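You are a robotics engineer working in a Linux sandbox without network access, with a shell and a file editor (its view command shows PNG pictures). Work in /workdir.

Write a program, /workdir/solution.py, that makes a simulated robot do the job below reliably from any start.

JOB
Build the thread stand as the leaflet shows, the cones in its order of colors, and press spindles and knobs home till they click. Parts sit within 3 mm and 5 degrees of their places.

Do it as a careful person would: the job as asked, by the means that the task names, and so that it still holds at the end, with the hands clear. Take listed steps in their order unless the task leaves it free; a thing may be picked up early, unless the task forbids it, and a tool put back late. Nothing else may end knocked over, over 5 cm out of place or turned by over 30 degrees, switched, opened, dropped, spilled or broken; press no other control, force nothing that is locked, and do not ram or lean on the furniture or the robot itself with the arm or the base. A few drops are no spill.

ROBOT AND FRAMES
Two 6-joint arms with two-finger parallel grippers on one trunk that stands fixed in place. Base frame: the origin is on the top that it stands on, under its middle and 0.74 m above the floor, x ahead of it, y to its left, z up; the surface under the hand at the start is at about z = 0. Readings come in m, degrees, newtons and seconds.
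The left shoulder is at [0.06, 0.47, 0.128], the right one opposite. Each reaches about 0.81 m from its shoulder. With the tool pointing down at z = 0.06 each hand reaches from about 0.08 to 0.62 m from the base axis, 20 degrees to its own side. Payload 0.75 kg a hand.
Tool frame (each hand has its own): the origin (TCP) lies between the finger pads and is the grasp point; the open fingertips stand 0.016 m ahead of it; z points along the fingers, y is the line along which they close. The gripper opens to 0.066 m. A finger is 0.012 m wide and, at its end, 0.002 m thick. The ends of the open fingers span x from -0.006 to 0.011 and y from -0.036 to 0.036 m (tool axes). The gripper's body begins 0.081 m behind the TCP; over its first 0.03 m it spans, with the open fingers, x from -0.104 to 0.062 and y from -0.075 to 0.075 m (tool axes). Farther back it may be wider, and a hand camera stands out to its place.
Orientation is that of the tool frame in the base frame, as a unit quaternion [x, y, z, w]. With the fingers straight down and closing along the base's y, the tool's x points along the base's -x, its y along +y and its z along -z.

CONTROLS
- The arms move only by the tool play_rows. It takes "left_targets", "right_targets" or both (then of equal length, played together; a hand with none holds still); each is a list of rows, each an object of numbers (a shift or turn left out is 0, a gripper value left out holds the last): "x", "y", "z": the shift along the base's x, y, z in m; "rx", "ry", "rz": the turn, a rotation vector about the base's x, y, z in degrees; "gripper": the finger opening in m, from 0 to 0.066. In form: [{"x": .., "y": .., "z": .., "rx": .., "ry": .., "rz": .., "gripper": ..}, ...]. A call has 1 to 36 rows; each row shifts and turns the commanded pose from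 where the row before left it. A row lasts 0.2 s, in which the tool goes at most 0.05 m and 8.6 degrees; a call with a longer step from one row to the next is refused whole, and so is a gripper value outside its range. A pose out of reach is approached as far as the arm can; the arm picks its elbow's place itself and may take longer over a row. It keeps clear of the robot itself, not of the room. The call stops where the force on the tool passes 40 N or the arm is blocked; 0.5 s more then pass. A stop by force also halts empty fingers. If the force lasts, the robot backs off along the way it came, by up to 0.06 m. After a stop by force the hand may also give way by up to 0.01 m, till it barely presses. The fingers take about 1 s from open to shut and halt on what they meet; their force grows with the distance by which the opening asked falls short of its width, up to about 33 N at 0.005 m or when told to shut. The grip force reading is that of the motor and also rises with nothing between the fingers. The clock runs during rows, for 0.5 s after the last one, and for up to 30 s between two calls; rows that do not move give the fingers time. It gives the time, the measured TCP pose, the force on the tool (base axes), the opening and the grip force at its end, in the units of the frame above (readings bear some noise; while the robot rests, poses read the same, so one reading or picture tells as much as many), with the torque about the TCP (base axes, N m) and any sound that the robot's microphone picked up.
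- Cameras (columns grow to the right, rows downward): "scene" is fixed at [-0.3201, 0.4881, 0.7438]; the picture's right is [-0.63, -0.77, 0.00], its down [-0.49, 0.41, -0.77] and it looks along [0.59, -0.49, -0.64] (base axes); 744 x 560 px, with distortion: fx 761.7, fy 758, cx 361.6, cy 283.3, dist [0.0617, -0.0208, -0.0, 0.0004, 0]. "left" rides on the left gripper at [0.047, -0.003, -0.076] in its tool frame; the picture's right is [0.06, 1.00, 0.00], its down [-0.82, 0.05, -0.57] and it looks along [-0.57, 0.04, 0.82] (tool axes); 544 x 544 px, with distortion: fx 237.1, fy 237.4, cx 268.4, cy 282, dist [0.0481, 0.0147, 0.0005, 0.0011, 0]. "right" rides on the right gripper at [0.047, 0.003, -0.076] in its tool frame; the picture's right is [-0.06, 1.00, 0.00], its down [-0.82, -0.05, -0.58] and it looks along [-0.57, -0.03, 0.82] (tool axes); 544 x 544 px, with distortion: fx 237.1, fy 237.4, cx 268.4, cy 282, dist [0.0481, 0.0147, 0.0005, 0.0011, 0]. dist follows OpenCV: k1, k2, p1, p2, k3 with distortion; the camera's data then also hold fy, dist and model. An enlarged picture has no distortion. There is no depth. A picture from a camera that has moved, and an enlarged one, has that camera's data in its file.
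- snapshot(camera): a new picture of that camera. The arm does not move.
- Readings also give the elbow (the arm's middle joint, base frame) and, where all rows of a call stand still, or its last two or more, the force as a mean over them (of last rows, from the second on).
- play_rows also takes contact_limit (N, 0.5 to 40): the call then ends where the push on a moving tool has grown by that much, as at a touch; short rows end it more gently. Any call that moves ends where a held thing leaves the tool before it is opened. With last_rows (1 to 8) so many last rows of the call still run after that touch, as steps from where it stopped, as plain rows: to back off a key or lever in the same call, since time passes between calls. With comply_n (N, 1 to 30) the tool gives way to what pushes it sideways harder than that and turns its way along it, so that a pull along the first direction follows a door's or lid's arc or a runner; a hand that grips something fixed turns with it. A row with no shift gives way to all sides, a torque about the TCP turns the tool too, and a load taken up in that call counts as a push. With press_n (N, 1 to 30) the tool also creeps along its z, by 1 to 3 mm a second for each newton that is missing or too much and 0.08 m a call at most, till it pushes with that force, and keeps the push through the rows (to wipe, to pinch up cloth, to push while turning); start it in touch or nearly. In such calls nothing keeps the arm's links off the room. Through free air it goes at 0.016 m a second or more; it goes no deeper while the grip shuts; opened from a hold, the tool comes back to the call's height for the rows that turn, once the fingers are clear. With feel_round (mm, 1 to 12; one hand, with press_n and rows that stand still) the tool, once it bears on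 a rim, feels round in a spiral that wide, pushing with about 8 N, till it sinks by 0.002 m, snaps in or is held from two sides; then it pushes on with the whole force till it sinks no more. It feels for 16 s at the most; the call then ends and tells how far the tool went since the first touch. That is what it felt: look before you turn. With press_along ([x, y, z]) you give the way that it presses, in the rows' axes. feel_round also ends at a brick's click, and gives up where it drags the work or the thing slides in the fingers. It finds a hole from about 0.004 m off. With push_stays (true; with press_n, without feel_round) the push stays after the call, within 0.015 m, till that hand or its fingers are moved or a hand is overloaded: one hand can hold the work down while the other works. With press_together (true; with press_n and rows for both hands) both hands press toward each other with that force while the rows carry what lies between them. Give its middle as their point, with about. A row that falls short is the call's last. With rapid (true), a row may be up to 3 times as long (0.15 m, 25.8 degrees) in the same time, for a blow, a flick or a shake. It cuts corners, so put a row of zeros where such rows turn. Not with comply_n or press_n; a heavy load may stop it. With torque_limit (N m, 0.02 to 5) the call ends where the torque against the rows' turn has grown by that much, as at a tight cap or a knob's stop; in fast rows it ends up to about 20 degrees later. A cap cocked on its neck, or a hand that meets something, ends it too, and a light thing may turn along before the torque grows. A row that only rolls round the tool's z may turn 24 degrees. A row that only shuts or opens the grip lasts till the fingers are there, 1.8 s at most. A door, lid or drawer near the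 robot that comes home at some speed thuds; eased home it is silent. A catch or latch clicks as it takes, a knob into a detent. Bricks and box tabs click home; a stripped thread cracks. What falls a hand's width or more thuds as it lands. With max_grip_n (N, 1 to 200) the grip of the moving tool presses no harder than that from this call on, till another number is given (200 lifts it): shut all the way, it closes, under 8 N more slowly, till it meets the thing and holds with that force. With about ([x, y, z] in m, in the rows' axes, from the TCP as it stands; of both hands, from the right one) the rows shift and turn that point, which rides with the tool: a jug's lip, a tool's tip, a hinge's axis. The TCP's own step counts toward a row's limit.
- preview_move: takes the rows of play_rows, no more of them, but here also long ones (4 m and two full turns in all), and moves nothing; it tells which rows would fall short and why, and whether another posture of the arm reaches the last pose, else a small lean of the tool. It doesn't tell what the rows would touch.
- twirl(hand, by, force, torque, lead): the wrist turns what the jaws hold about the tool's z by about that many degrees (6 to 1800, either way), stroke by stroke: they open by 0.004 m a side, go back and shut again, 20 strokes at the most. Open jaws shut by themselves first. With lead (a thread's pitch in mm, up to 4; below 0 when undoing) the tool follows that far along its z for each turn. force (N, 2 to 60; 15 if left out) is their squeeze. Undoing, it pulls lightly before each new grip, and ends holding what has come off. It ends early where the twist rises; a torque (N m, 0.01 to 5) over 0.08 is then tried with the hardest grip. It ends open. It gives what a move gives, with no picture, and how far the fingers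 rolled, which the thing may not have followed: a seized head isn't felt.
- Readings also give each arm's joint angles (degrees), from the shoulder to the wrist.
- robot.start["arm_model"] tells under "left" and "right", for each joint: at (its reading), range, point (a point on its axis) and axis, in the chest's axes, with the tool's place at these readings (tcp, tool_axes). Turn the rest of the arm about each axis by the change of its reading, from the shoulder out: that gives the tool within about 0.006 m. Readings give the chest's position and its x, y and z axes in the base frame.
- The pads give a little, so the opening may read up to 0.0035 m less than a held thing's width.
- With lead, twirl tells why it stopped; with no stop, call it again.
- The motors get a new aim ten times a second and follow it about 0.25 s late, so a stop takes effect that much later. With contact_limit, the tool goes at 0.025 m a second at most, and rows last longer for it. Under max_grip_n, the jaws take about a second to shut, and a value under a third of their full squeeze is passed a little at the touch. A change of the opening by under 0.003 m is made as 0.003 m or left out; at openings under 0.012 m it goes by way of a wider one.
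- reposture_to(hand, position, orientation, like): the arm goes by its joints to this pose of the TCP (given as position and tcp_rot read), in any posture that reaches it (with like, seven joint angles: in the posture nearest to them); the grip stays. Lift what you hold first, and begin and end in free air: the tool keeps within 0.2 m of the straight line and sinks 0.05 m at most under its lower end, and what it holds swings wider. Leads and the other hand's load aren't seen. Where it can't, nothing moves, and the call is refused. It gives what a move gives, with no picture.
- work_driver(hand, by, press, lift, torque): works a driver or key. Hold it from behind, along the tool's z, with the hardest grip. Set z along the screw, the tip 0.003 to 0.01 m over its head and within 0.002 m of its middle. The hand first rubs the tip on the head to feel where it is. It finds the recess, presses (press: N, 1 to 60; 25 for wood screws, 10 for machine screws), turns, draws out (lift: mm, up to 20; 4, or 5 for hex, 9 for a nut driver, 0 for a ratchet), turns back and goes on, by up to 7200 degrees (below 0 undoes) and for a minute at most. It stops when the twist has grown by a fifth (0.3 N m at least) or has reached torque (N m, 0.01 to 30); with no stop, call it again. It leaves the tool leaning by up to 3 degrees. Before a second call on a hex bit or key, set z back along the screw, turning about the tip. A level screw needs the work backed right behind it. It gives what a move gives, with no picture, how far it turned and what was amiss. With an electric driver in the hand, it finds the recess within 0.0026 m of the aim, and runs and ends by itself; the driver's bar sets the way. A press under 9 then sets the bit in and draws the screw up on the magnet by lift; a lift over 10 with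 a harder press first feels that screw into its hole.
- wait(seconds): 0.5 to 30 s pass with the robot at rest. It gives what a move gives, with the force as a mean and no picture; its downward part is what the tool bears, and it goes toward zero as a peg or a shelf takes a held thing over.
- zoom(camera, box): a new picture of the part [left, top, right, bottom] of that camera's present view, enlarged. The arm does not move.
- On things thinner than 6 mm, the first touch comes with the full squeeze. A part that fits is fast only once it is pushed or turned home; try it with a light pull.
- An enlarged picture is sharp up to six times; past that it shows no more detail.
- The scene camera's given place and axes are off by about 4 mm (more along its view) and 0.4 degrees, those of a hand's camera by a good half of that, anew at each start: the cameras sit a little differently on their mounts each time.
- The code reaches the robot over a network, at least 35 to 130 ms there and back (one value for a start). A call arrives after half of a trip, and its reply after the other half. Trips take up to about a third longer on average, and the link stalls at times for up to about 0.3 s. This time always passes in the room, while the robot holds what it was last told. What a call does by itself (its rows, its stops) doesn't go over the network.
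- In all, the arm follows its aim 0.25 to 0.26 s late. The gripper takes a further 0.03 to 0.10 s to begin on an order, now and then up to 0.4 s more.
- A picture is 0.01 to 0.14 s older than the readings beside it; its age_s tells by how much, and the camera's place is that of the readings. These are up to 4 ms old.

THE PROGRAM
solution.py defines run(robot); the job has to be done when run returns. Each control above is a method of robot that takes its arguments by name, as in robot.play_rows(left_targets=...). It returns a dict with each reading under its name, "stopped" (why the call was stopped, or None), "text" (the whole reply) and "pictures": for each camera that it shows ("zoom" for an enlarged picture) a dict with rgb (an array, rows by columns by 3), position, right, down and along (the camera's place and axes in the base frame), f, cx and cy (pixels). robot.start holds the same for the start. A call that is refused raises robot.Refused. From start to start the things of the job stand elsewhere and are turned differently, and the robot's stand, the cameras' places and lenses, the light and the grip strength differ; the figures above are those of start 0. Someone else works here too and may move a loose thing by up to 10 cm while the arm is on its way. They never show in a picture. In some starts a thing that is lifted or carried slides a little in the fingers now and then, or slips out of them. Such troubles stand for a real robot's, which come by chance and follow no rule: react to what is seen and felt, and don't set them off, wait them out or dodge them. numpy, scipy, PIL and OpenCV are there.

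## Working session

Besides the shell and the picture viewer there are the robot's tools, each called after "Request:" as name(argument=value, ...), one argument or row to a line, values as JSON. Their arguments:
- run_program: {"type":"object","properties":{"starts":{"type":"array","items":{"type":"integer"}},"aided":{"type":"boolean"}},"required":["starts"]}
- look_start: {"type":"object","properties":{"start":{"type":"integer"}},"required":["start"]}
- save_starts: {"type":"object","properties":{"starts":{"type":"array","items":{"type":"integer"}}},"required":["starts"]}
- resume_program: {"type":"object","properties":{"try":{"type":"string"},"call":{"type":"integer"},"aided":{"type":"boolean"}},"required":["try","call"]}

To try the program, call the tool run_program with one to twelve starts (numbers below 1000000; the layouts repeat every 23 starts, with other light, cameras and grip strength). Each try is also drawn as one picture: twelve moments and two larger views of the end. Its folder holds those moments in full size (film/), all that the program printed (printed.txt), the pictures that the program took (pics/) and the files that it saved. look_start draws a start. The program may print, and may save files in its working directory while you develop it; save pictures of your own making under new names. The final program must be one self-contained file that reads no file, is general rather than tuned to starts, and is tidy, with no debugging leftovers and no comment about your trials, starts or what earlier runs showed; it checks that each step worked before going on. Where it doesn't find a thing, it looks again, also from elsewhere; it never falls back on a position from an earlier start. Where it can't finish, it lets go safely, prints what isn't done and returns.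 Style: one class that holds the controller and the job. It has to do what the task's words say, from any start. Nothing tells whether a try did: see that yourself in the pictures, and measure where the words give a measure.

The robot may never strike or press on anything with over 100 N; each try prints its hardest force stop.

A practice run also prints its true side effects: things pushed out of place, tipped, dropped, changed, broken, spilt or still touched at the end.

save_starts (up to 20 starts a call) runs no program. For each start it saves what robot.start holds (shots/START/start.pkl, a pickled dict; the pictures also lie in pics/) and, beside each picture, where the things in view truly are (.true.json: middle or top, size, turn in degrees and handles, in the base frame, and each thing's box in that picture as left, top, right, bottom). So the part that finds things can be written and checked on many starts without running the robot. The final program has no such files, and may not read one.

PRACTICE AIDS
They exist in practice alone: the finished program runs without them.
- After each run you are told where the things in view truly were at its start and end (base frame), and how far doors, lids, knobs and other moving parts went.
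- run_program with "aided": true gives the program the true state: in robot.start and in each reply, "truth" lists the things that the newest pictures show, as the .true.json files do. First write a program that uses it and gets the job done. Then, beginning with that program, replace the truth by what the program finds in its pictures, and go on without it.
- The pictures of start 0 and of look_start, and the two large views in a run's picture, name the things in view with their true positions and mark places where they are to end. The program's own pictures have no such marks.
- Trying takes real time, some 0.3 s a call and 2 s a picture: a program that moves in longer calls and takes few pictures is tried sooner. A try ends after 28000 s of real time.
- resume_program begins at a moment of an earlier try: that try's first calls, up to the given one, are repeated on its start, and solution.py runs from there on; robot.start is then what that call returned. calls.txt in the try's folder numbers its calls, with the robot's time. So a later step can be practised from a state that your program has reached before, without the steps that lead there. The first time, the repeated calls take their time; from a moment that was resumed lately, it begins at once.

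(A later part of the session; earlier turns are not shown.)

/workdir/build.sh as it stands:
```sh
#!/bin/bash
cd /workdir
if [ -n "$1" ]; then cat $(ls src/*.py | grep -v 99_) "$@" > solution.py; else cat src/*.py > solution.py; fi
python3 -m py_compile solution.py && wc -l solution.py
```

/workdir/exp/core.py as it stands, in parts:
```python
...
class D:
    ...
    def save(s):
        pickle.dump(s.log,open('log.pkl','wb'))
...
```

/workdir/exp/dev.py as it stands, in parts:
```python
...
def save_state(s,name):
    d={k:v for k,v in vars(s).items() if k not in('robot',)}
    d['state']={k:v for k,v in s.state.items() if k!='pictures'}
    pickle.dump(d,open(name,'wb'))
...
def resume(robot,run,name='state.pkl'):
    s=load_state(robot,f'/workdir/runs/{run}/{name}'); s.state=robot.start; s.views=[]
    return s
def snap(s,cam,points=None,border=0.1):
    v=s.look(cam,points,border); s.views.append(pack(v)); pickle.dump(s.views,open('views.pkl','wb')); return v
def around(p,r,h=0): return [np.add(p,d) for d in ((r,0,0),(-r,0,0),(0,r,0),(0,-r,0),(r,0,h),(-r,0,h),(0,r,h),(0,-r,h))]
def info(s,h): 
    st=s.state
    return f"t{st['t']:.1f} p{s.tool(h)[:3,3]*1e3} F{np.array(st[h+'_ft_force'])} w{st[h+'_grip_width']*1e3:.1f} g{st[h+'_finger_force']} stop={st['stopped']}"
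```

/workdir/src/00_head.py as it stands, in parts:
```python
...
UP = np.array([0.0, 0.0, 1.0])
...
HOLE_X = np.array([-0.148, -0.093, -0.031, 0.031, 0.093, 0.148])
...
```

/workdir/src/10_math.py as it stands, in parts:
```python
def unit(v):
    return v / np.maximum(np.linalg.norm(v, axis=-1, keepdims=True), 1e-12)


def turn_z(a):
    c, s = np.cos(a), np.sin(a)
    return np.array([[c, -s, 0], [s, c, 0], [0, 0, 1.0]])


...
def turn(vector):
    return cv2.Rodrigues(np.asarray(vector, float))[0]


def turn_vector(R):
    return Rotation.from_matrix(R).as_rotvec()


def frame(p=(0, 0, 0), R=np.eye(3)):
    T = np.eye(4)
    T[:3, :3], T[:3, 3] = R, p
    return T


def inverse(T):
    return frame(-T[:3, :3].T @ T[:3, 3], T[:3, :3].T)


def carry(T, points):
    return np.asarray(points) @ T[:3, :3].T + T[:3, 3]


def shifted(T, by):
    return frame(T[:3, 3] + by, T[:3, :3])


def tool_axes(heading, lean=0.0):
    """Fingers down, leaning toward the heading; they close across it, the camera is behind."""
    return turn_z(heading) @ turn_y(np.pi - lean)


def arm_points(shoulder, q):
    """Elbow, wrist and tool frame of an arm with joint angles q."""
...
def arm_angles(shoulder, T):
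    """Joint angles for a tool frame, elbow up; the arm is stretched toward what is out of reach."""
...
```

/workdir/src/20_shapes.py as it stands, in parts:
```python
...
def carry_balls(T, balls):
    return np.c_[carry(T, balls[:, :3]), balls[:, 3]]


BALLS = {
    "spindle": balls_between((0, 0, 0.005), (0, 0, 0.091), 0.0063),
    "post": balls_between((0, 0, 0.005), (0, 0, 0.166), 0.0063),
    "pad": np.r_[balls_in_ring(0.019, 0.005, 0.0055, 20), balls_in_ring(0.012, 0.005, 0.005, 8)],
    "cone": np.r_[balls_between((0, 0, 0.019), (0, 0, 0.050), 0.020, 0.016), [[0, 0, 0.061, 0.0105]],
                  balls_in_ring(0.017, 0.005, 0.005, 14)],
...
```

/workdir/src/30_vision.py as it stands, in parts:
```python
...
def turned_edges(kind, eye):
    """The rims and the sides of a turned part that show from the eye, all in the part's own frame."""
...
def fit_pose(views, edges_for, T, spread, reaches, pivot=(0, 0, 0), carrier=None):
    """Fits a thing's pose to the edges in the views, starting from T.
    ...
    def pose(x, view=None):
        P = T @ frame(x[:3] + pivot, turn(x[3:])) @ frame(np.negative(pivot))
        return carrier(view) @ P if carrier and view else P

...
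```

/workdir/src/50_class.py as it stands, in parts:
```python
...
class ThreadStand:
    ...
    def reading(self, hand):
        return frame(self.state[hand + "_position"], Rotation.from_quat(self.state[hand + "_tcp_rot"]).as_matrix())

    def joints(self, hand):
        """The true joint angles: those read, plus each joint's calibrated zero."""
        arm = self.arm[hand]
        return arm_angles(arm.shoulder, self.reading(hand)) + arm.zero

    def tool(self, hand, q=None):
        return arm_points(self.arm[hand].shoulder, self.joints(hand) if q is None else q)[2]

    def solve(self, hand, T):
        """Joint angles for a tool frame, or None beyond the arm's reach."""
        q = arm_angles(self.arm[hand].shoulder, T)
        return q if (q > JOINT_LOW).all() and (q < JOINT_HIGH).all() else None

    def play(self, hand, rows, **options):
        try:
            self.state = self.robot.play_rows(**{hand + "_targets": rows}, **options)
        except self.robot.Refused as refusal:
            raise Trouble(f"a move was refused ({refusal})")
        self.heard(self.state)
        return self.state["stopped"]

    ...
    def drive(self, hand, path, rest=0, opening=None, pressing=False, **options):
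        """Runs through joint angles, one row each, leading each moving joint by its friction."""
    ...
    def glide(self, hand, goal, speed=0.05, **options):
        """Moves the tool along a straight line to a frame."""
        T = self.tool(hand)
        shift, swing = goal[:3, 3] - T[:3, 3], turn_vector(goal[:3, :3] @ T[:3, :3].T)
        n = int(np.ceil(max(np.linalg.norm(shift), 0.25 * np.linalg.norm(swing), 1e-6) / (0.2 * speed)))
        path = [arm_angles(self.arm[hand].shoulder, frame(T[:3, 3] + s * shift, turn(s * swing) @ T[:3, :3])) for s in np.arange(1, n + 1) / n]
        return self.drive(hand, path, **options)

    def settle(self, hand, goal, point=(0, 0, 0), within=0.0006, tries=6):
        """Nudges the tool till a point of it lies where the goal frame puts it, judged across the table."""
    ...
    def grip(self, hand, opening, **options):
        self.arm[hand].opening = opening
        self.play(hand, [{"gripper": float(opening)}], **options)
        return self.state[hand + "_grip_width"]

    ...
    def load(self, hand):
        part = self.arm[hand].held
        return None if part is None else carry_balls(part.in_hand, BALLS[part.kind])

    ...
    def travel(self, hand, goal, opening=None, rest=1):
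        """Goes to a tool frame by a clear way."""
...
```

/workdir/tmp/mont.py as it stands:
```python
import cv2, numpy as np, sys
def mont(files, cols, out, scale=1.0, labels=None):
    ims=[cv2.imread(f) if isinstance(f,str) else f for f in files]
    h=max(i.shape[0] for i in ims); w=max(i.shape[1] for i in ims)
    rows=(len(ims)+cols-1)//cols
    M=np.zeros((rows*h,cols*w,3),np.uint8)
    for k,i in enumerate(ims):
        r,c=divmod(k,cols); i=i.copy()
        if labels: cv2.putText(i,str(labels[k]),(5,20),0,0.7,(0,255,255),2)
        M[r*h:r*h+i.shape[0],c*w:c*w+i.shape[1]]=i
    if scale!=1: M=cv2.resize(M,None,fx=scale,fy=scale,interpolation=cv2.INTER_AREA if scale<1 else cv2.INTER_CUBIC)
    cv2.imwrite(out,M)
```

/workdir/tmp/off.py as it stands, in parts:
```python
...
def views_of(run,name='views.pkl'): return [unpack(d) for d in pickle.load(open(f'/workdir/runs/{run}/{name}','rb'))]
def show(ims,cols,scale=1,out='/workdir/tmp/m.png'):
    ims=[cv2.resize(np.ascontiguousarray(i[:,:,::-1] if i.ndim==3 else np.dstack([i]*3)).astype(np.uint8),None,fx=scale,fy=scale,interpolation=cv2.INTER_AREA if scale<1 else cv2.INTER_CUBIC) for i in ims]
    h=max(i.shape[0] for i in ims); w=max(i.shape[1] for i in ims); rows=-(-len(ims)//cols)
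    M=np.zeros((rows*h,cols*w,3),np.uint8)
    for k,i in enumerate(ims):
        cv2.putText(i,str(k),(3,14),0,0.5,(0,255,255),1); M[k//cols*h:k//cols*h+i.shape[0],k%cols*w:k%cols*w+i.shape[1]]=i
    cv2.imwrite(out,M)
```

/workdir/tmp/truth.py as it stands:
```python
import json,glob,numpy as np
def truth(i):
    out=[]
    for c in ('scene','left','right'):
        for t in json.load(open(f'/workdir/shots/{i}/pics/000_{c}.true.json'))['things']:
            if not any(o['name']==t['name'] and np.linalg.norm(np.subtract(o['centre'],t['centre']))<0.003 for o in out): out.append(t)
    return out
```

```bash
cd /workdir
cat >> exp/dev.py <<'E'
def gauge(s,c):
    b=carry(s.base,(0,-.006,0)); a=np.arctan2(b[1],b[0])-np.arctan2(c[1],c[0])
    return lambda *p: turn_z(a)@np.array(p,float)
def fitpart(v,kind,T,spread,reaches=(0.004,0.002,0.001,0.0005),**k):
    return fit_pose(v if isinstance(v,list) else [v],lambda eye:turned_edges(kind,eye),T,spread,reaches,**k)
E
cat > exp/t4.py <<'E'
def run(robot):
    s=resume(robot,'013_start0')
    P=gauge(s,(0.269,0.007)); h='left'
    sp=P(0.222,0.293,0.005)
    v=snap(s,h,around(sp+(0,0,0.02),0.012,0.08))
    f=fitpart(v,'spindle',frame(sp),(0.004,0.004,0.0003,0.01,0.01,0),pivot=(0,0,0.096)); print(f.share,f.pose[:3,3]*1e3)
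    S=f.pose
    R=tool_axes(np.radians(-27))
    G=frame(carry(S,(0,0,0.096-0.008))-0.002*R[:,0],R)
    print('settle',s.settle(h,shifted(G,(0,0,0.03)))*1e3,info(s,h))
    s.glide(h,G,0.04,rest=1); print(info(s,h))
    print('settle',s.settle(h,G)*1e3,info(s,h))
    snap(s,h,around(sp+(0,0,0.02),0.012,0.08))
    s.grip(h,0); print(info(s,h))
    s.play(h,[{}]*3); print(info(s,h))
    inh=inverse(s.tool(h))@S; print(inh[:3,3]*1e3)
    snap(s,h,around(sp+(0,0,0.02),0.012,0.08))
    s.glide(h,shifted(s.tool(h),(0,0,0.03)),0.03); print(info(s,h))
    s.glide(h,shifted(s.tool(h),(0,0,0.10)),0.1,rest=2); print(info(s,h))
    v=snap(s,h,carry(s.tool(h)@inh,around((0,0,0),0.012,0.1)))
    f=fitpart(v,'spindle',inh,(0.003,0.003,0.003,0.03,0.03,0),pivot=(0,0,0.085),carrier=lambda v:v.tool); print(f.share,f.pose[:3,3]*1e3,f.pose[:3,2]*57.3,np.sqrt(np.diag(f.cover))*1e3)
    inh=f.pose
    part=Record(kind='spindle',pose=None,hand=h,in_hand=inh); s.arm[h].held=part
    s.fixtures['rack']=np.concatenate([carry_balls(frame(P(*p)),BALLS[k]) for k,p in (('post',(.281,.314,.005)),('post',(.241,.233,.005)),('spindle',(.261,.274,.005)),('spindle',(.202,.253,.005)),('spindle',(.242,.334,.005)))])
    hole=carry(s.base,(HOLE_X[2],0,0))
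    T=frame(hole+(0,0,0.02),turn_z(np.radians(-60)))@inverse(frame(R=turn_z(np.radians(27)))@frame())
    Rt=tool_axes(np.radians(-60)); 
    ax=Rt@inh[:3,2]; Rt=turn(np.cross(ax,UP))@Rt
    T=frame(hole+(0,0,0.02)-Rt@inh[:3,3],Rt)
    s.travel(h,T,rest=2); print(info(s,h))
    snap(s,h)
    snap(s,h,carry(s.tool(h)@inh,around((0,0,-0.03),0.012,0.13)))
    s.goal=T
    save_state(s,'state.pkl')
E
./build.sh exp/dev.py exp/t4.py
```

```text
788 solution.py
```

Request:
resume_program(
  try="013_start0",
  call=90,
)

```text
start 0: the program ran to its end; ended at 181 s after 22 calls; force stops 0; side effects: ts spindle1 is still touched; picture: runs/014_start0/film.png
truly, at the start (base frame, m): thread stand base middle [0.269, 0.007, 0.011], turned -92.0 degrees; felt pad middle [0.379, -0.1, 0.005], turned 95.0 degrees; embroidery cone middle [0.373, 0.015, 0.035], turned 2.0 degrees; felt pad middle [0.424, -0.404, 0.005], turned -24.0 degrees; embroidery cone middle [0.104, 0.11, 0.035], turned 20.0 degrees; felt pad middle [0.418, -0.273, 0.005], turned 145.0 degrees; embroidery cone middle [0.393, -0.185, 0.035], turned -100.0 degrees; felt pad middle [0.02, -0.132, 0.005], turned 139.0 degrees; embroidery cone middle [0.255, -0.258, 0.035], turned 167.0 degrees; thread guide bar middle [0.449, 0.023, 0.017], turned -87.0 degrees; guide post middle [0.281, 0.314, 0.091], turned -117.0 degrees; guide post middle [0.241, 0.233, 0.091], turned -117.0 degrees; spindle middle [0.242, 0.334, 0.053], turned -117.0 degrees; spindle middle [0.222, 0.293, 0.053], turned -117.0 degrees; spindle middle [0.202, 0.253, 0.053], turned -117.0 degrees; spindle middle [0.261, 0.274, 0.053], turned -117.0 degrees
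truly, at the end (base frame, m): thread stand base middle [0.269, 0.007, 0.011], turned -92.0 degrees; felt pad middle [0.379, -0.1, 0.005], turned 95.0 degrees; embroidery cone middle [0.373, 0.015, 0.035], turned 2.0 degrees; felt pad middle [0.424, -0.404, 0.005], turned -24.0 degrees; embroidery cone middle [0.104, 0.11, 0.035], turned 20.0 degrees; felt pad middle [0.418, -0.273, 0.005], turned 145.0 degrees; embroidery cone middle [0.393, -0.185, 0.035], turned -100.0 degrees; felt pad middle [0.02, -0.132, 0.005], turned 139.0 degrees; embroidery cone middle [0.255, -0.258, 0.035], turned 167.0 degrees; thread guide bar middle [0.449, 0.023, 0.017], turned -87.0 degrees; guide post middle [0.281, 0.314, 0.091], turned -117.0 degrees; guide post middle [0.241, 0.234, 0.091], turned -117.0 degrees; spindle middle [0.242, 0.334, 0.053], turned -117.0 degrees; spindle middle [0.279, 0.036, 0.079], turned -149.0 degrees; spindle middle [0.201, 0.254, 0.053], turned -117.0 degrees; spindle middle [0.261, 0.274, 0.053], turned -117.0 degrees
0.6688741721854304 [228.57 288.97   5.32]
settle 0.3675299109554102 t161.2 p[230.37 288.48 122.83] F[-3.3  5.9 -2.8] w30.0 g0.0 stop=None
t162.9 p[229.12 287.86  93.44] F[-0.3  0.4  2.2] w30.0 g0.1 stop=None
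settle 0.6393218418285638 t167.8 p[230.75 288.64  94.68] F[ 3.2 -1.4 -1.6] w30.0 g0.1 stop=None
t169.1 p[230.49 287.81  95.31] F[ 4.8 -2.2 -0.3] w10.4 g33.1 stop=None
t170.3 p[230.49 287.81  95.31] F[ 4.3 -1.8  0.6] w10.4 g33.2 stop=None
[ 3.07  0.14 89.97]
t172.0 p[229.3  287.66 126.22] F[-0.1 -0.3 -4.9] w10.4 g33.0 stop=None
t174.0 p[229.66 286.55 225.84] F[ 0.5  0.  -4.5] w10.4 g33.1 stop=None
0.8876404494382022 [ 3.49  0.13 89.62] [ -0.31   0.11 -57.3 ] [0.26 0.14 0.45 1.51 2.24 0.  ]
t180.4 p[282.54  27.91 120.57] F[  7.8 -12.3   0.4] w10.4 g33.0 stop=None
```

```bash
cd /workdir && python3 - <<'E'
exec(open('/workdir/tmp/off.py').read())
show([v.rgb for v in views_of('014_start0')],3,1)
E
```

```text
(no output)
```

View /workdir/tmp/m.png

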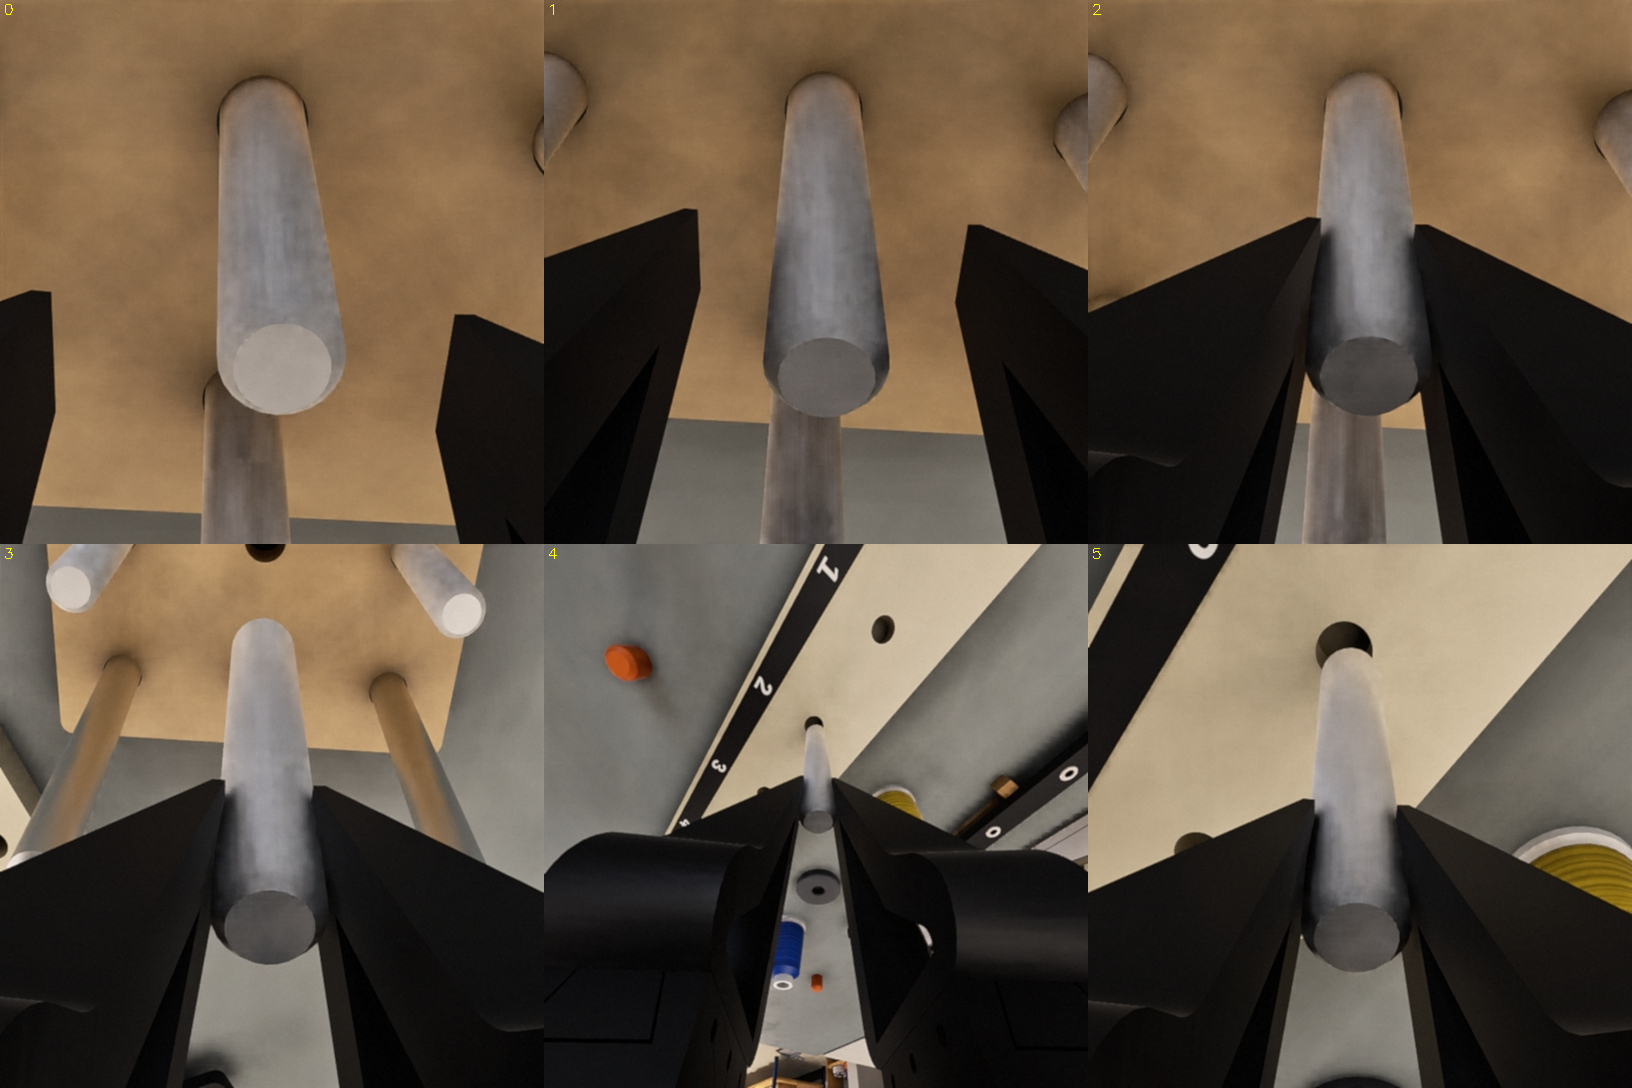

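```bash
cd /workdir && cat > exp/t5.py <<'E'
def extra(s):
    return [l for l in s.state['text'].split('\n') if not l.startswith(('left','right','chest','t:'))]
def run(robot):
    s=resume(robot,'014_start0'); h='left'
    inh=s.arm[h].held.in_hand; foot=inh[:3,3]
    hole=carry(s.base,(HOLE_X[2],0,0))
    def rel(): return (carry(s.tool(h),foot)-hole)*1e3
    G=shifted(s.goal,(0,0,-0.016))
    s.glide(h,G,0.04,rest=1); print(rel())
    for k in range(3):
        s.settle(h,G,foot,0.0005,1); print('settle',rel())
    snap(s,h,carry(s.tool(h)@inh,around((0,0,-0.01),0.012,0.02)))
    for z in (-0.002,-0.006,-0.010,-0.014):
        s.glide(h,shifted(s.goal,(0,0,-0.02+z)),0.02,rest=1); print(rel(),info(s,h),extra(s))
    snap(s,h,carry(s.tool(h)@inh,around((0,0,0),0.012,0.1)))
    for n in (5,10,15,20,25,30):
        s.play(h,[{}]*5,press_n=n); print(n,rel(),info(s,h),extra(s),[k for k in s.state if not k.startswith(('left','right','chest'))])
    snap(s,h,carry(s.tool(h)@inh,around((0,0,0),0.012,0.1)))
    save_state(s,'state.pkl')
E
./build.sh exp/dev.py exp/t5.py
```

```text
773 solution.py
```

Request:
resume_program(
  try="014_start0",
  call=112,
)

```text
start 0: the program ran to its end; ended at 199 s after 17 calls; force stops 0; side effects: ts spindle1 is still touched; picture: runs/015_start0/film.png
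truly, at the start (base frame, m): thread stand base middle [0.269, 0.007, 0.011], turned -92.0 degrees; felt pad middle [0.379, -0.1, 0.005], turned 95.0 degrees; embroidery cone middle [0.373, 0.015, 0.035], turned 2.0 degrees; felt pad middle [0.424, -0.404, 0.005], turned -24.0 degrees; embroidery cone middle [0.104, 0.11, 0.035], turned 20.0 degrees; felt pad middle [0.418, -0.273, 0.005], turned 145.0 degrees; embroidery cone middle [0.393, -0.185, 0.035], turned -100.0 degrees; felt pad middle [0.02, -0.132, 0.005], turned 139.0 degrees; embroidery cone middle [0.255, -0.258, 0.035], turned 167.0 degrees; thread guide bar middle [0.449, 0.023, 0.017], turned -87.0 degrees; guide post middle [0.281, 0.314, 0.091], turned -117.0 degrees; guide post middle [0.241, 0.233, 0.091], turned -117.0 degrees; spindle middle [0.242, 0.334, 0.053], turned -117.0 degrees; spindle middle [0.222, 0.293, 0.053], turned -117.0 degrees; spindle middle [0.202, 0.253, 0.053], turned -117.0 degrees; spindle middle [0.261, 0.274, 0.053], turned -117.0 degrees
truly, at the end (base frame, m): thread stand base middle [0.269, 0.007, 0.011], turned -92.0 degrees; felt pad middle [0.379, -0.1, 0.005], turned 95.0 degrees; embroidery cone middle [0.373, 0.015, 0.035], turned 2.0 degrees; felt pad middle [0.424, -0.404, 0.005], turned -24.0 degrees; embroidery cone middle [0.104, 0.11, 0.035], turned 20.0 degrees; felt pad middle [0.418, -0.273, 0.005], turned 145.0 degrees; embroidery cone middle [0.393, -0.185, 0.035], turned -100.0 degrees; felt pad middle [0.02, -0.132, 0.005], turned 139.0 degrees; embroidery cone middle [0.255, -0.258, 0.035], turned 167.0 degrees; thread guide bar middle [0.449, 0.023, 0.017], turned -87.0 degrees; guide post middle [0.281, 0.314, 0.091], turned -117.0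 degrees; guide post middle [0.241, 0.234, 0.091], turned -117.0 degrees; spindle middle [0.242, 0.334, 0.053], turned -117.0 degrees; spindle middle [0.278, 0.035, 0.055], turned -148.0 degrees; spindle middle [0.201, 0.254, 0.053], turned -117.0 degrees; spindle middle [0.261, 0.274, 0.053], turned -117.0 degrees
[ 0.7  -2.48  3.68]
settle [ 0.62 -2.15  4.03]
settle [-0.23 -0.15  5.29]
settle [ 0.09 -0.64  5.09]
[ 0.41 -0.08 -1.34] t185.5 p[279.54  29.07 109.31] F[ 0.4 -0.8  3.7] w10.4 g32.8 stop=None []
[-0.02 -0.04 -5.15] t186.7 p[279.36  29.16 105.5 ] F[ 1.3 -1.1  3.1] w10.4 g33.1 stop=None []
[-0.13 -0.16 -8.86] t187.9 p[279.26  29.05 101.79] F[-0.6 -0.2  3.8] w10.4 g33.0 stop=None []
[  0.24   0.21 -13.49] t189.1 p[279.76  28.93  97.14] F[ 0.9 -1.1  5.1] w10.4 g32.5 stop=None []
5 [  0.41  -0.04 -13.58] t190.8 p[279.86  28.93  97.06] F[ 2.6 -5.1  8.1] w10.4 g33.0 stop=None [] ['stopped', 'text', 't', 'pictures']
10 [  0.87  -0.58 -13.54] t192.4 p[279.95  28.82  97.12] F[ 3.7 -5.5 11.8] w10.4 g32.5 stop=None [] ['stopped', 'text', 't', 'pictures']
15 [  2.78  -4.23 -14.01] t194.0 p[281.11  26.68  96.68] F[ 1.8 -3.7 16.4] w10.4 g33.0 stop=None [] ['stopped', 'text', 't', 'pictures']
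20 [  3.68  -6.12 -14.2 ] t195.7 p[281.59  25.86  96.49] F[ 2.1 -2.9 22.9] w10.4 g32.5 stop=None [] ['stopped', 'text', 't', 'pictures']
25 [  3.59  -7.01 -14.35] t197.2 p[281.39  25.46  96.34] F[ 0.8 -1.2 29.3] w10.4 g33.0 stop=None [] ['stopped', 'text', 't', 'pictures']
30 [  4.66  -8.31 -16.64] t198.8 p[281.87  24.93  94.03] F[-1.1  2.5 31.1] w10.7 g32.5 stop=None [] ['stopped', 'text', 't', 'pictures']
```

```bash
cd /workdir && python3 - <<'E'
exec(open('/workdir/tmp/off.py').read())
show([v.rgb for v in views_of('015_start0')],3,0.9)
E
```

```text
(no output)
```

View /workdir/tmp/m.png

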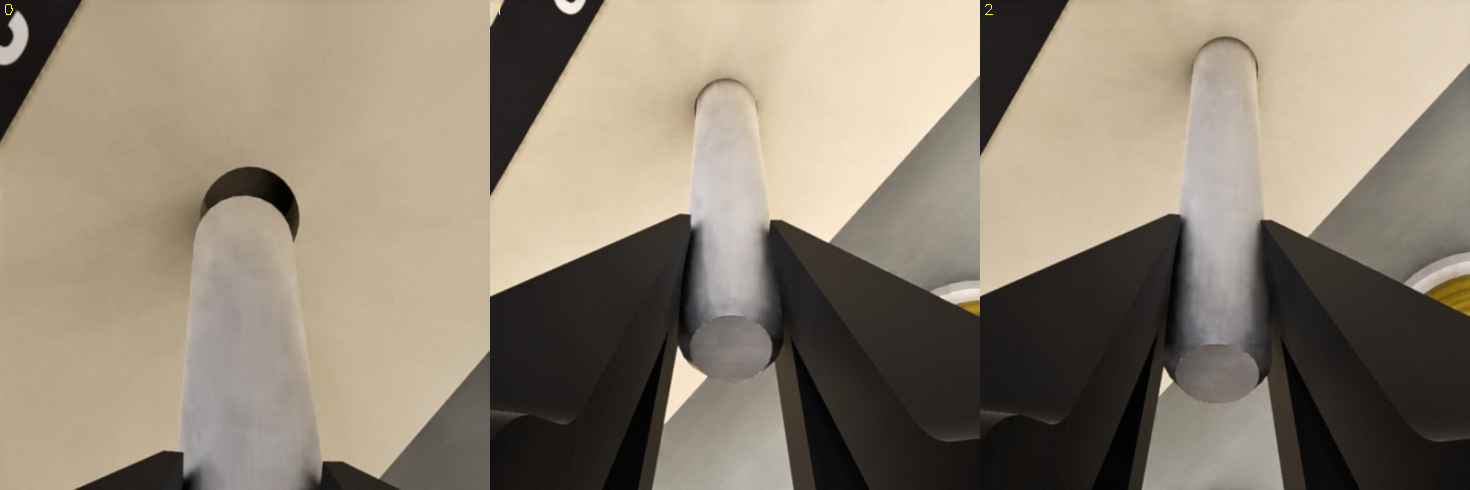

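```bash
cd /workdir && cat >> src/10_math.py <<'E'


def joint_torques(shoulder, q, point, force, moment=(0, 0, 0)):
    """What each joint has to give for the hand to push with a force at a point."""
    elbow, wrist, T = arm_points(shoulder, q)
    across, fore = turn_z(q[0])[:, 1], unit(wrist - elbow)
    axes = np.array([UP, across, across, fore, turn(q[3] * fore) @ across, T[:3, 2]])
    return (axes * (np.cross(point - np.array([shoulder, shoulder, elbow, elbow, wrist, wrist]), force) + moment)).sum(1)
E
cat >> exp/dev.py <<'E'
def extra(s):
    return [l for l in s.state['text'].split('\n') if not l.startswith(('left','right','chest','t:'))]
E
cat > exp/t5.py <<'E'
def run(robot):
    s=resume(robot,'014_start0'); h='left'; arm=s.arm[h]
    inh=s.arm[h].held.in_hand; foot=inh[:3,3]
    hole=carry(s.base,(HOLE_X[2],0,0))
    def rel(): return (carry(s.tool(h),foot)-hole)*1e3
    G=shifted(s.goal,(0,0,-0.016))
    s.glide(h,G,0.04,rest=1)
    s.settle(h,G,foot,0.0007,4); print('settle',rel())
    s.glide(h,shifted(s.goal,(0,0,-0.02-0.0135)),0.02,rest=1); print(rel(),info(s,h),extra(s))
    s.grip(h,0.024); arm.held=None
    top=hole+(0,0,0.0825); R=tool_axes(np.radians(-60))
    foot=np.array([0.002,0,0.016]); hole=top
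    G=frame(top-R@foot,R)
    s.glide(h,shifted(G,(0,0,0.008)),0.05); s.grip(h,0); print(info(s,h))
    s.settle(h,shifted(G,(0,0,0.004)),foot,0.0007,4); print(rel())
    snap(s,h,around(top,0.015,-0.08))
    K=np.array([43,265,227,10.4,37,10.4])
    s.glide(h,G,0.02,rest=1); print(rel(),info(s,h))
    q0=s.solve(h,G); log=[]
    for n in (5,10,15,20,24,28,32,35,38,20,0):
        tau=joint_torques(arm.shoulder,q0,top,(0,0,-n))
        aim=q0+tau/K
        s.drive(h,[aim],rest=2,pressing=True)
        q=s.joints(h); T=s.reading(h)
        meas=joint_torques(arm.shoulder,q-arm.zero,T[:3,3],-np.array(s.state[h+'_mean force']) if h+'_mean force' in s.state else -np.array(s.state[h+'_ft_force']),-np.array(s.state[h+'_moment']))
        log.append((arm.lead.copy(),meas))
        print(n,rel(),np.array(s.state[h+'_ft_force']),s.state['stopped'],extra(s),'\n    ',meas,arm.lead*K)
    snap(s,h,around(top,0.015,-0.08))
    save_state(s,'state.pkl')
E
./build.sh exp/dev.py exp/t5.py
```

```text
793 solution.py
```

Request:
resume_program(
  try="014_start0",
  call=112,
)

```text
start 0: the program ran to its end; ended at 206 s after 25 calls; force stops 0; side effects: none; picture: runs/016_start0/film.png
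truly, at the start (base frame, m): thread stand base middle [0.269, 0.007, 0.011], turned -92.0 degrees; felt pad middle [0.379, -0.1, 0.005], turned 95.0 degrees; embroidery cone middle [0.373, 0.015, 0.035], turned 2.0 degrees; felt pad middle [0.424, -0.404, 0.005], turned -24.0 degrees; embroidery cone middle [0.104, 0.11, 0.035], turned 20.0 degrees; felt pad middle [0.418, -0.273, 0.005], turned 145.0 degrees; embroidery cone middle [0.393, -0.185, 0.035], turned -100.0 degrees; felt pad middle [0.02, -0.132, 0.005], turned 139.0 degrees; embroidery cone middle [0.255, -0.258, 0.035], turned 167.0 degrees; thread guide bar middle [0.449, 0.023, 0.017], turned -87.0 degrees; guide post middle [0.281, 0.314, 0.091], turned -117.0 degrees; guide post middle [0.241, 0.233, 0.091], turned -117.0 degrees; spindle middle [0.242, 0.334, 0.053], turned -117.0 degrees; spindle middle [0.222, 0.293, 0.053], turned -117.0 degrees; spindle middle [0.202, 0.253, 0.053], turned -117.0 degrees; spindle middle [0.261, 0.274, 0.053], turned -117.0 degrees
truly, at the end (base frame, m): thread stand base middle [0.269, 0.007, 0.011], turned -92.0 degrees; felt pad middle [0.379, -0.1, 0.005], turned 95.0 degrees; embroidery cone middle [0.373, 0.015, 0.035], turned 2.0 degrees; felt pad middle [0.424, -0.404, 0.005], turned -24.0 degrees; embroidery cone middle [0.104, 0.11, 0.035], turned 20.0 degrees; felt pad middle [0.418, -0.273, 0.005], turned 145.0 degrees; embroidery cone middle [0.393, -0.185, 0.035], turned -100.0 degrees; felt pad middle [0.02, -0.132, 0.005], turned 139.0 degrees; embroidery cone middle [0.255, -0.258, 0.035], turned 167.0 degrees; thread guide bar middle [0.449, 0.023, 0.017], turned -87.0 degrees; guide post middle [0.281, 0.314, 0.091], turned -117.0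 degrees; guide post middle [0.241, 0.234, 0.091], turned -117.0 degrees; spindle middle [0.242, 0.334, 0.053], turned -117.0 degrees; spindle middle [0.276, 0.086, 0.027], turned 14.0 degrees; spindle middle [0.201, 0.254, 0.053], turned -117.0 degrees; spindle middle [0.261, 0.274, 0.053], turned -117.0 degrees
settle [ 0.78 -1.23  6.41]
[ 1.42 -4.05  0.23] t186.9 p[279.9   27.15 110.92] F[ 1.9 -2.  15.9] w10.4 g33.0 stop=None []
t190.1 p[279.03  29.07 126.39] F[-1.6  1.  -4.8] w0.0 g25.4 stop=None
[0.38 0.52 3.62]
[-0.99 -0.96  0.5 ] t192.9 p[278.12  29.13 120.01] F[  7.1 -12.4   1. ] w0.0 g26.1 stop=None
5 [-2.94 -0.02 -2.62] [-3.6  4.7  1.1] None [] 
     [ 0.19  0.28 -1.    0.02 -0.94  0.09] [ 0.31  4.22 -0.84  0.01  0.08 -0.01]
10 [ -2.69   3.3  -10.32] [ 0.1 -1.6  3.2] None [] 
     [ 0.1   1.75  1.35  0.06  0.11 -0.08] [ 0.25  5.02 -0.22  0.02  0.11 -0.1 ]
15 [ -4.12   3.43 -13.69] [0.4 0.4 3.5] None [] 
     [ 0.42  1.04  0.5   0.05 -0.19 -0.06] [ 0.28  5.58 -1.46  0.01  0.23 -0.09]
20 [ -5.48   8.32 -24.88] [-0.4  1.9  1.4] None [] 
     [ 0.48  1.19  0.49  0.25 -0.15 -0.12] [ 0.27  4.06 -0.44  0.02  0.15 -0.08]
24 [ -6.07   8.6  -27.93] [-4.1  7.6  0.4] None [] 
     [ 0.35  0.17 -1.45  0.01 -1.19 -0.02] [ 0.23  4.45 -2.2   0.01  0.14 -0.1 ]
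28 [ -6.83  11.7  -32.8 ] [0.1 0.7 3.2] None [] 
     [ 0.23  1.53  1.01  0.13  0.07 -0.07] [ 0.24  5.75 -1.25  0.03  0.26 -0.07]
32 [ -6.96  11.96 -35.53] [-2.   2.9  2.1] None [] 
     [ 0.24  0.96 -0.18  0.07 -0.68 -0.1 ] [ 0.23  6.42 -3.15  0.03  0.32 -0.08]
35 [ -6.79  12.14 -38.36] [-0.7  1.3  2.3] None [] 
     [ 0.07  0.99  0.17  0.08 -0.32 -0.07] [ 0.23  6.12 -1.99  0.02  0.31 -0.06]
38 [ -9.06  16.47 -44.77] [ 0.9 -2.7  3.5] None [] 
     [ 0.28  1.37  1.2   0.01  0.16 -0.08] [ 0.21  6.31 -1.86 -0.02  0.3  -0.05]
20 [ -5.11   8.24 -26.3 ] [-0.1 -0.9 -5.7] None [] 
     [ 0.12 -2.28 -1.32  0.09  0.15 -0.09] [ 0.25 -2.13 -2.74  0.02  0.13  0.  ]
0 [-1.6   0.35 -0.6 ] [-0.7 -0.1 -6. ] None [] 
     [ 0.21 -2.49 -1.41  0.19  0.17  0.14] [ 0.21 -2.91 -1.34  0.   -0.06  0.01]
```

```bash
cd /workdir && cat > exp/t6.py <<'E'
def run(robot):
    s=resume(robot,'014_start0'); h='left'; arm=s.arm[h]
    s.glide(h,shifted(s.goal,(0,0,0.02)),0.04,rest=1)
    q0=s.joints(h)-arm.zero; aim=q0+arm.lead; log=[]
    def go(new):
        nonlocal aim
        a,b=s.tool(h,aim),s.tool(h,new); aim=new
        st=np.r_[b[:3,3]-a[:3,3],np.degrees(turn_vector(b[:3,:3]@a[:3,:3].T))]
        s.play(h,[dict(zip(("x", "y", "z", "rx", "ry", "rz"), map(float, st))),{},{}])
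        q=s.joints(h)-arm.zero
        tau=joint_torques(arm.shoulder,q,s.reading(h)[:3,3],-np.array(s.state[h+'_ft_force']),-np.array(s.state[h+'_moment']))
        log.append(np.r_[aim-q0,q-q0,tau])
    amp=np.radians([0.7,1.3,1.0,0.8,0.7,0.9])
    for k in range(60):
        go(q0+amp*np.interp(k,(0,8,24,40,48,59),(0,1,-1,1,0,0))+1e-5*(k%2))
    for j in range(6):
        for k in range(20):
            go(q0+amp*np.eye(6)[j]*np.interp(k,(0,5,15,19),(0,1,-1,0))+1e-5*(k%2))
    np.save('log.npy',log)
E
./build.sh exp/dev.py exp/t6.py; python3 -c "import matplotlib; print(matplotlib.__version__)"
```

```text
783 solution.pyTraceback (most recent call last):
  File "<string>", line 1, in <module>
    import matplotlib; print(matplotlib.__version__)
    ^^^^^^^^^^^^^^^^^
ModuleNotFoundError: No module named 'matplotlib'
```

Request:
resume_program(
  try="014_start0",
  call=112,
)

```text
start 0: the program ran to its end; ended at 400 s after 181 calls; force stops 0; side effects: ts spindle1 is still touched; picture: runs/017_start0/film.png
truly, at the start (base frame, m): thread stand base middle [0.269, 0.007, 0.011], turned -92.0 degrees; felt pad middle [0.379, -0.1, 0.005], turned 95.0 degrees; embroidery cone middle [0.373, 0.015, 0.035], turned 2.0 degrees; felt pad middle [0.424, -0.404, 0.005], turned -24.0 degrees; embroidery cone middle [0.104, 0.11, 0.035], turned 20.0 degrees; felt pad middle [0.418, -0.273, 0.005], turned 145.0 degrees; embroidery cone middle [0.393, -0.185, 0.035], turned -100.0 degrees; felt pad middle [0.02, -0.132, 0.005], turned 139.0 degrees; embroidery cone middle [0.255, -0.258, 0.035], turned 167.0 degrees; thread guide bar middle [0.449, 0.023, 0.017], turned -87.0 degrees; guide post middle [0.281, 0.314, 0.091], turned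 -117.0 degrees; guide post middle [0.241, 0.233, 0.091], turned -117.0 degrees; spindle middle [0.242, 0.334, 0.053], turned -117.0 degrees; spindle middle [0.222, 0.293, 0.053], turned -117.0 degrees; spindle middle [0.202, 0.253, 0.053], turned -117.0 degrees; spindle middle [0.261, 0.274, 0.053], turned -117.0 degrees
truly, at the end (base frame, m): thread stand base middle [0.269, 0.007, 0.011], turned -92.0 degrees; felt pad middle [0.379, -0.1, 0.005], turned 95.0 degrees; embroidery cone middle [0.373, 0.015, 0.035], turned 2.0 degrees; felt pad middle [0.424, -0.404, 0.005], turned -24.0 degrees; embroidery cone middle [0.104, 0.11, 0.035], turned 20.0 degrees; felt pad middle [0.418, -0.273, 0.005], turned 145.0 degrees; embroidery cone middle [0.393, -0.185, 0.035], turned -100.0 degrees; felt pad middle [0.02, -0.132, 0.005], turned 139.0 degrees; embroidery cone middle [0.255, -0.258, 0.035], turned 167.0 degrees; thread guide bar middle [0.449, 0.023, 0.017], turned -87.0 degrees; guide post middle [0.281, 0.314, 0.091], turned -117.0 degrees; guide post middle [0.241, 0.234, 0.091], turned -117.0 degrees; spindle middle [0.242, 0.334, 0.053], turned -117.0 degrees; spindle middle [0.276, 0.034, 0.113], turned -150.0 degrees; spindle middle [0.201, 0.254, 0.053], turned -117.0 degrees; spindle middle [0.261, 0.274, 0.053], turned -117.0 degrees
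```

```bash
cd /workdir && cat > tmp/plot.py <<'E'
import numpy as np,cv2
def plot(series,size=(560,240),title=''):
    im=np.full((size[1],size[0],3),255,np.uint8)
    X=np.concatenate([s[0] for s in series]); Y=np.concatenate([s[1] for s in series])
    x0,x1,y0,y1=X.min(),X.max(),Y.min(),Y.max()
    f=lambda x,y:(int(40+(x-x0)/(x1-x0+1e-12)*(size[0]-50)),int(size[1]-20-(y-y0)/(y1-y0+1e-12)*(size[1]-40)))
    if y0<0<y1: cv2.line(im,f(x0,0),f(x1,0),(200,200,200))
    for s,c in zip(series,((255,0,0),(0,0,255),(0,150,0),(0,0,0))):
        pts=[f(x,y) for x,y in zip(s[0],s[1])]
        if len(s)>2: [cv2.circle(im,p,2,c,-1) for p in pts]
        else: cv2.polylines(im,[np.array(pts,np.int32)],False,c,1,cv2.LINE_AA)
    cv2.putText(im,f'{title} y {y0:.2f}..{y1:.2f} x {x0:.2f}..{x1:.2f}',(40,12),0,0.45,(0,0,0),1)
    return im
E
cat > tmp/a.py <<'E'
exec(open('/workdir/tmp/off.py').read())
from plot import plot
L=np.load('runs/017_start0/log.npy'); a,q,t=np.degrees(L[:,:6]),np.degrees(L[:,6:12]),L[:,12:]
n=np.arange(len(L)); ims=[]
for j in range(6):
    ims+=[plot([(n,a[:,j]),(n,q[:,j])],(1100,220),f'j{j}'),plot([(a[:,j]-q[:,j],t[:,j],1)],(400,220))]
    p=np.polyfit(a[:,j]-q[:,j],t[:,j],1); print(j,'K',p[0]*57.3,'off',-p[1]/p[0],'res deg',np.std(t[:,j]-np.polyval(p,a[:,j]-q[:,j]))/p[0])
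M=np.vstack([np.hstack(ims[2*j:2*j+2]) for j in range(6)]); cv2.imwrite('tmp/m.png',M[:,:,::-1])
E
python3 tmp/a.py
```

```text
0 K 36.61833925193563 off 0.15887542770562696 res deg 0.3872025529690374
1 K 81.70338963466816 off 0.2839234256956074 res deg 0.4883610529614809
2 K 51.51879200874605 off -0.06756882610056941 res deg 1.6273087767403072
3 K 23.026034940342345 off 0.11801506140682365 res deg 0.3576194732090949
4 K 115.33282480176057 off -0.16129095491896997 res deg 0.4356436947974071
5 K 11.341996723942962 off -0.04852427607597661 res deg 0.29258598957823356
```

View /workdir/tmp/m.png

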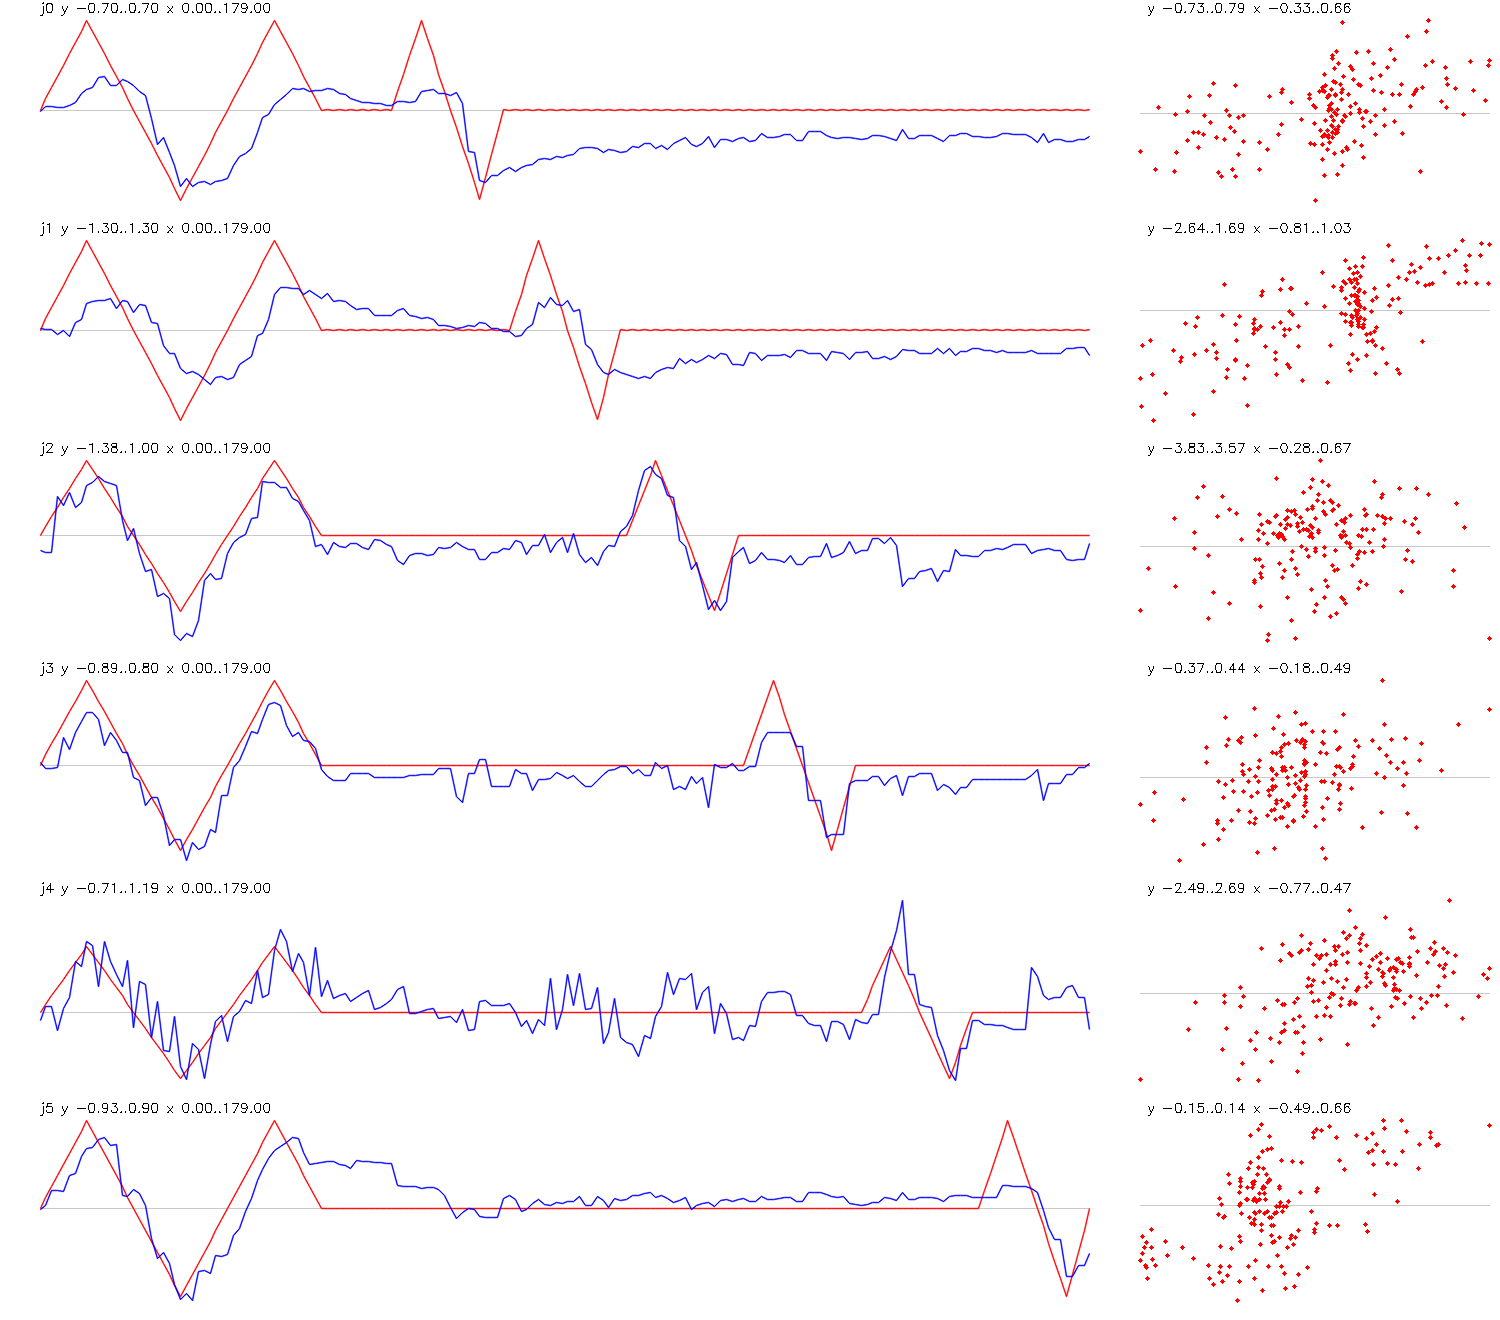

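```bash
cd /workdir && cat > tmp/a.py <<'E'
exec(open('/workdir/tmp/off.py').read())
from plot import plot
d=pickle.load(open('runs/014_start0/state.pkl','rb')); sh=d['arm']['left'].shoulder
L=np.load('runs/017_start0/log.npy')
q0=arm_angles(sh,shifted(d['goal'],(0,0,0.02)))
Ts=[arm_points(sh,q0+r[6:12])[2] for r in L]; As=[arm_points(sh,q0+r[:6])[2] for r in L]
Rz=turn_z(q0[0])
E=np.array([np.r_[(T[:3,3]-A[:3,3])@Rz*1e3,np.degrees(turn_vector(T[:3,:3]@A[:3,:3].T))@Rz,(carry(T,(0,0,.09))-carry(A,(0,0,.09)))@Rz*1e3] for T,A in zip(Ts,As)])
print('std',E[160:].std(0),E[125:140].std(0)); print(np.corrcoef(E[60:].T)[[0,2,4]][:,[0,2,4]])
n=np.arange(len(L))
M=np.vstack([plot([(n,E[:,a]),(n,E[:,b])] if b else [(n,E[:,a])],(1400,200),t) for a,b,t in((0,6,'radial tcp/foot'),(1,7,'tang'),(2,0,'z'),(4,3,'pitch/roll'))]); cv2.imwrite('tmp/m.png',M[:,:,::-1])
E
python3 tmp/a.py
cat > exp/t6.py <<'E'
def run(robot):
    s=resume(robot,'014_start0'); h='left'; arm=s.arm[h]
    foot=arm.held.in_hand[:3,3]; Rz=turn_z(s.joints(h)[0])
    for mode in ('plain','contact','press','comply','long','rapid'):
        s.glide(h,shifted(s.goal,(0,0,0.15)),0.1,rest=1)
        s.glide(h,shifted(s.goal,(0,0,0.13)),0.05,rest=1)
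        out=[]
        for k in range(12):
            if mode=='plain': s.play(h,[{'z':-0.004}])
            if mode=='long': s.play(h,[{'z':-0.0005}]*8)
            if mode=='rapid': s.play(h,[{'z':-0.004}],rapid=True)
            if mode=='contact': s.play(h,[{'z':-0.004}],contact_limit=20)
            if mode=='comply': s.play(h,[{'z':-0.004}],comply_n=30)
            if mode=='press': s.play(h,[{}],press_n=5,press_along=[0,0,-1])
            out.append((carry(s.tool(h),foot)-carry(s.goal,foot))@Rz*1e3)
            if out[-1][2]<20: break
        out=np.array(out); print(mode,'\n',out.T.round(1),np.diff(out,axis=0).std(0)/1.41)
E
./build.sh exp/dev.py exp/t6.py
```

```text
std [0.61 0.24 0.17 0.07 0.18 0.31 0.88 0.33 0.16] [0.45 0.66 0.3  0.18 0.12 0.03 0.62 0.93 0.29]
[[ 1.   -0.06 -0.36]
 [-0.06  1.   -0.87]
 [-0.36 -0.87  1.  ]]
781 solution.py
```

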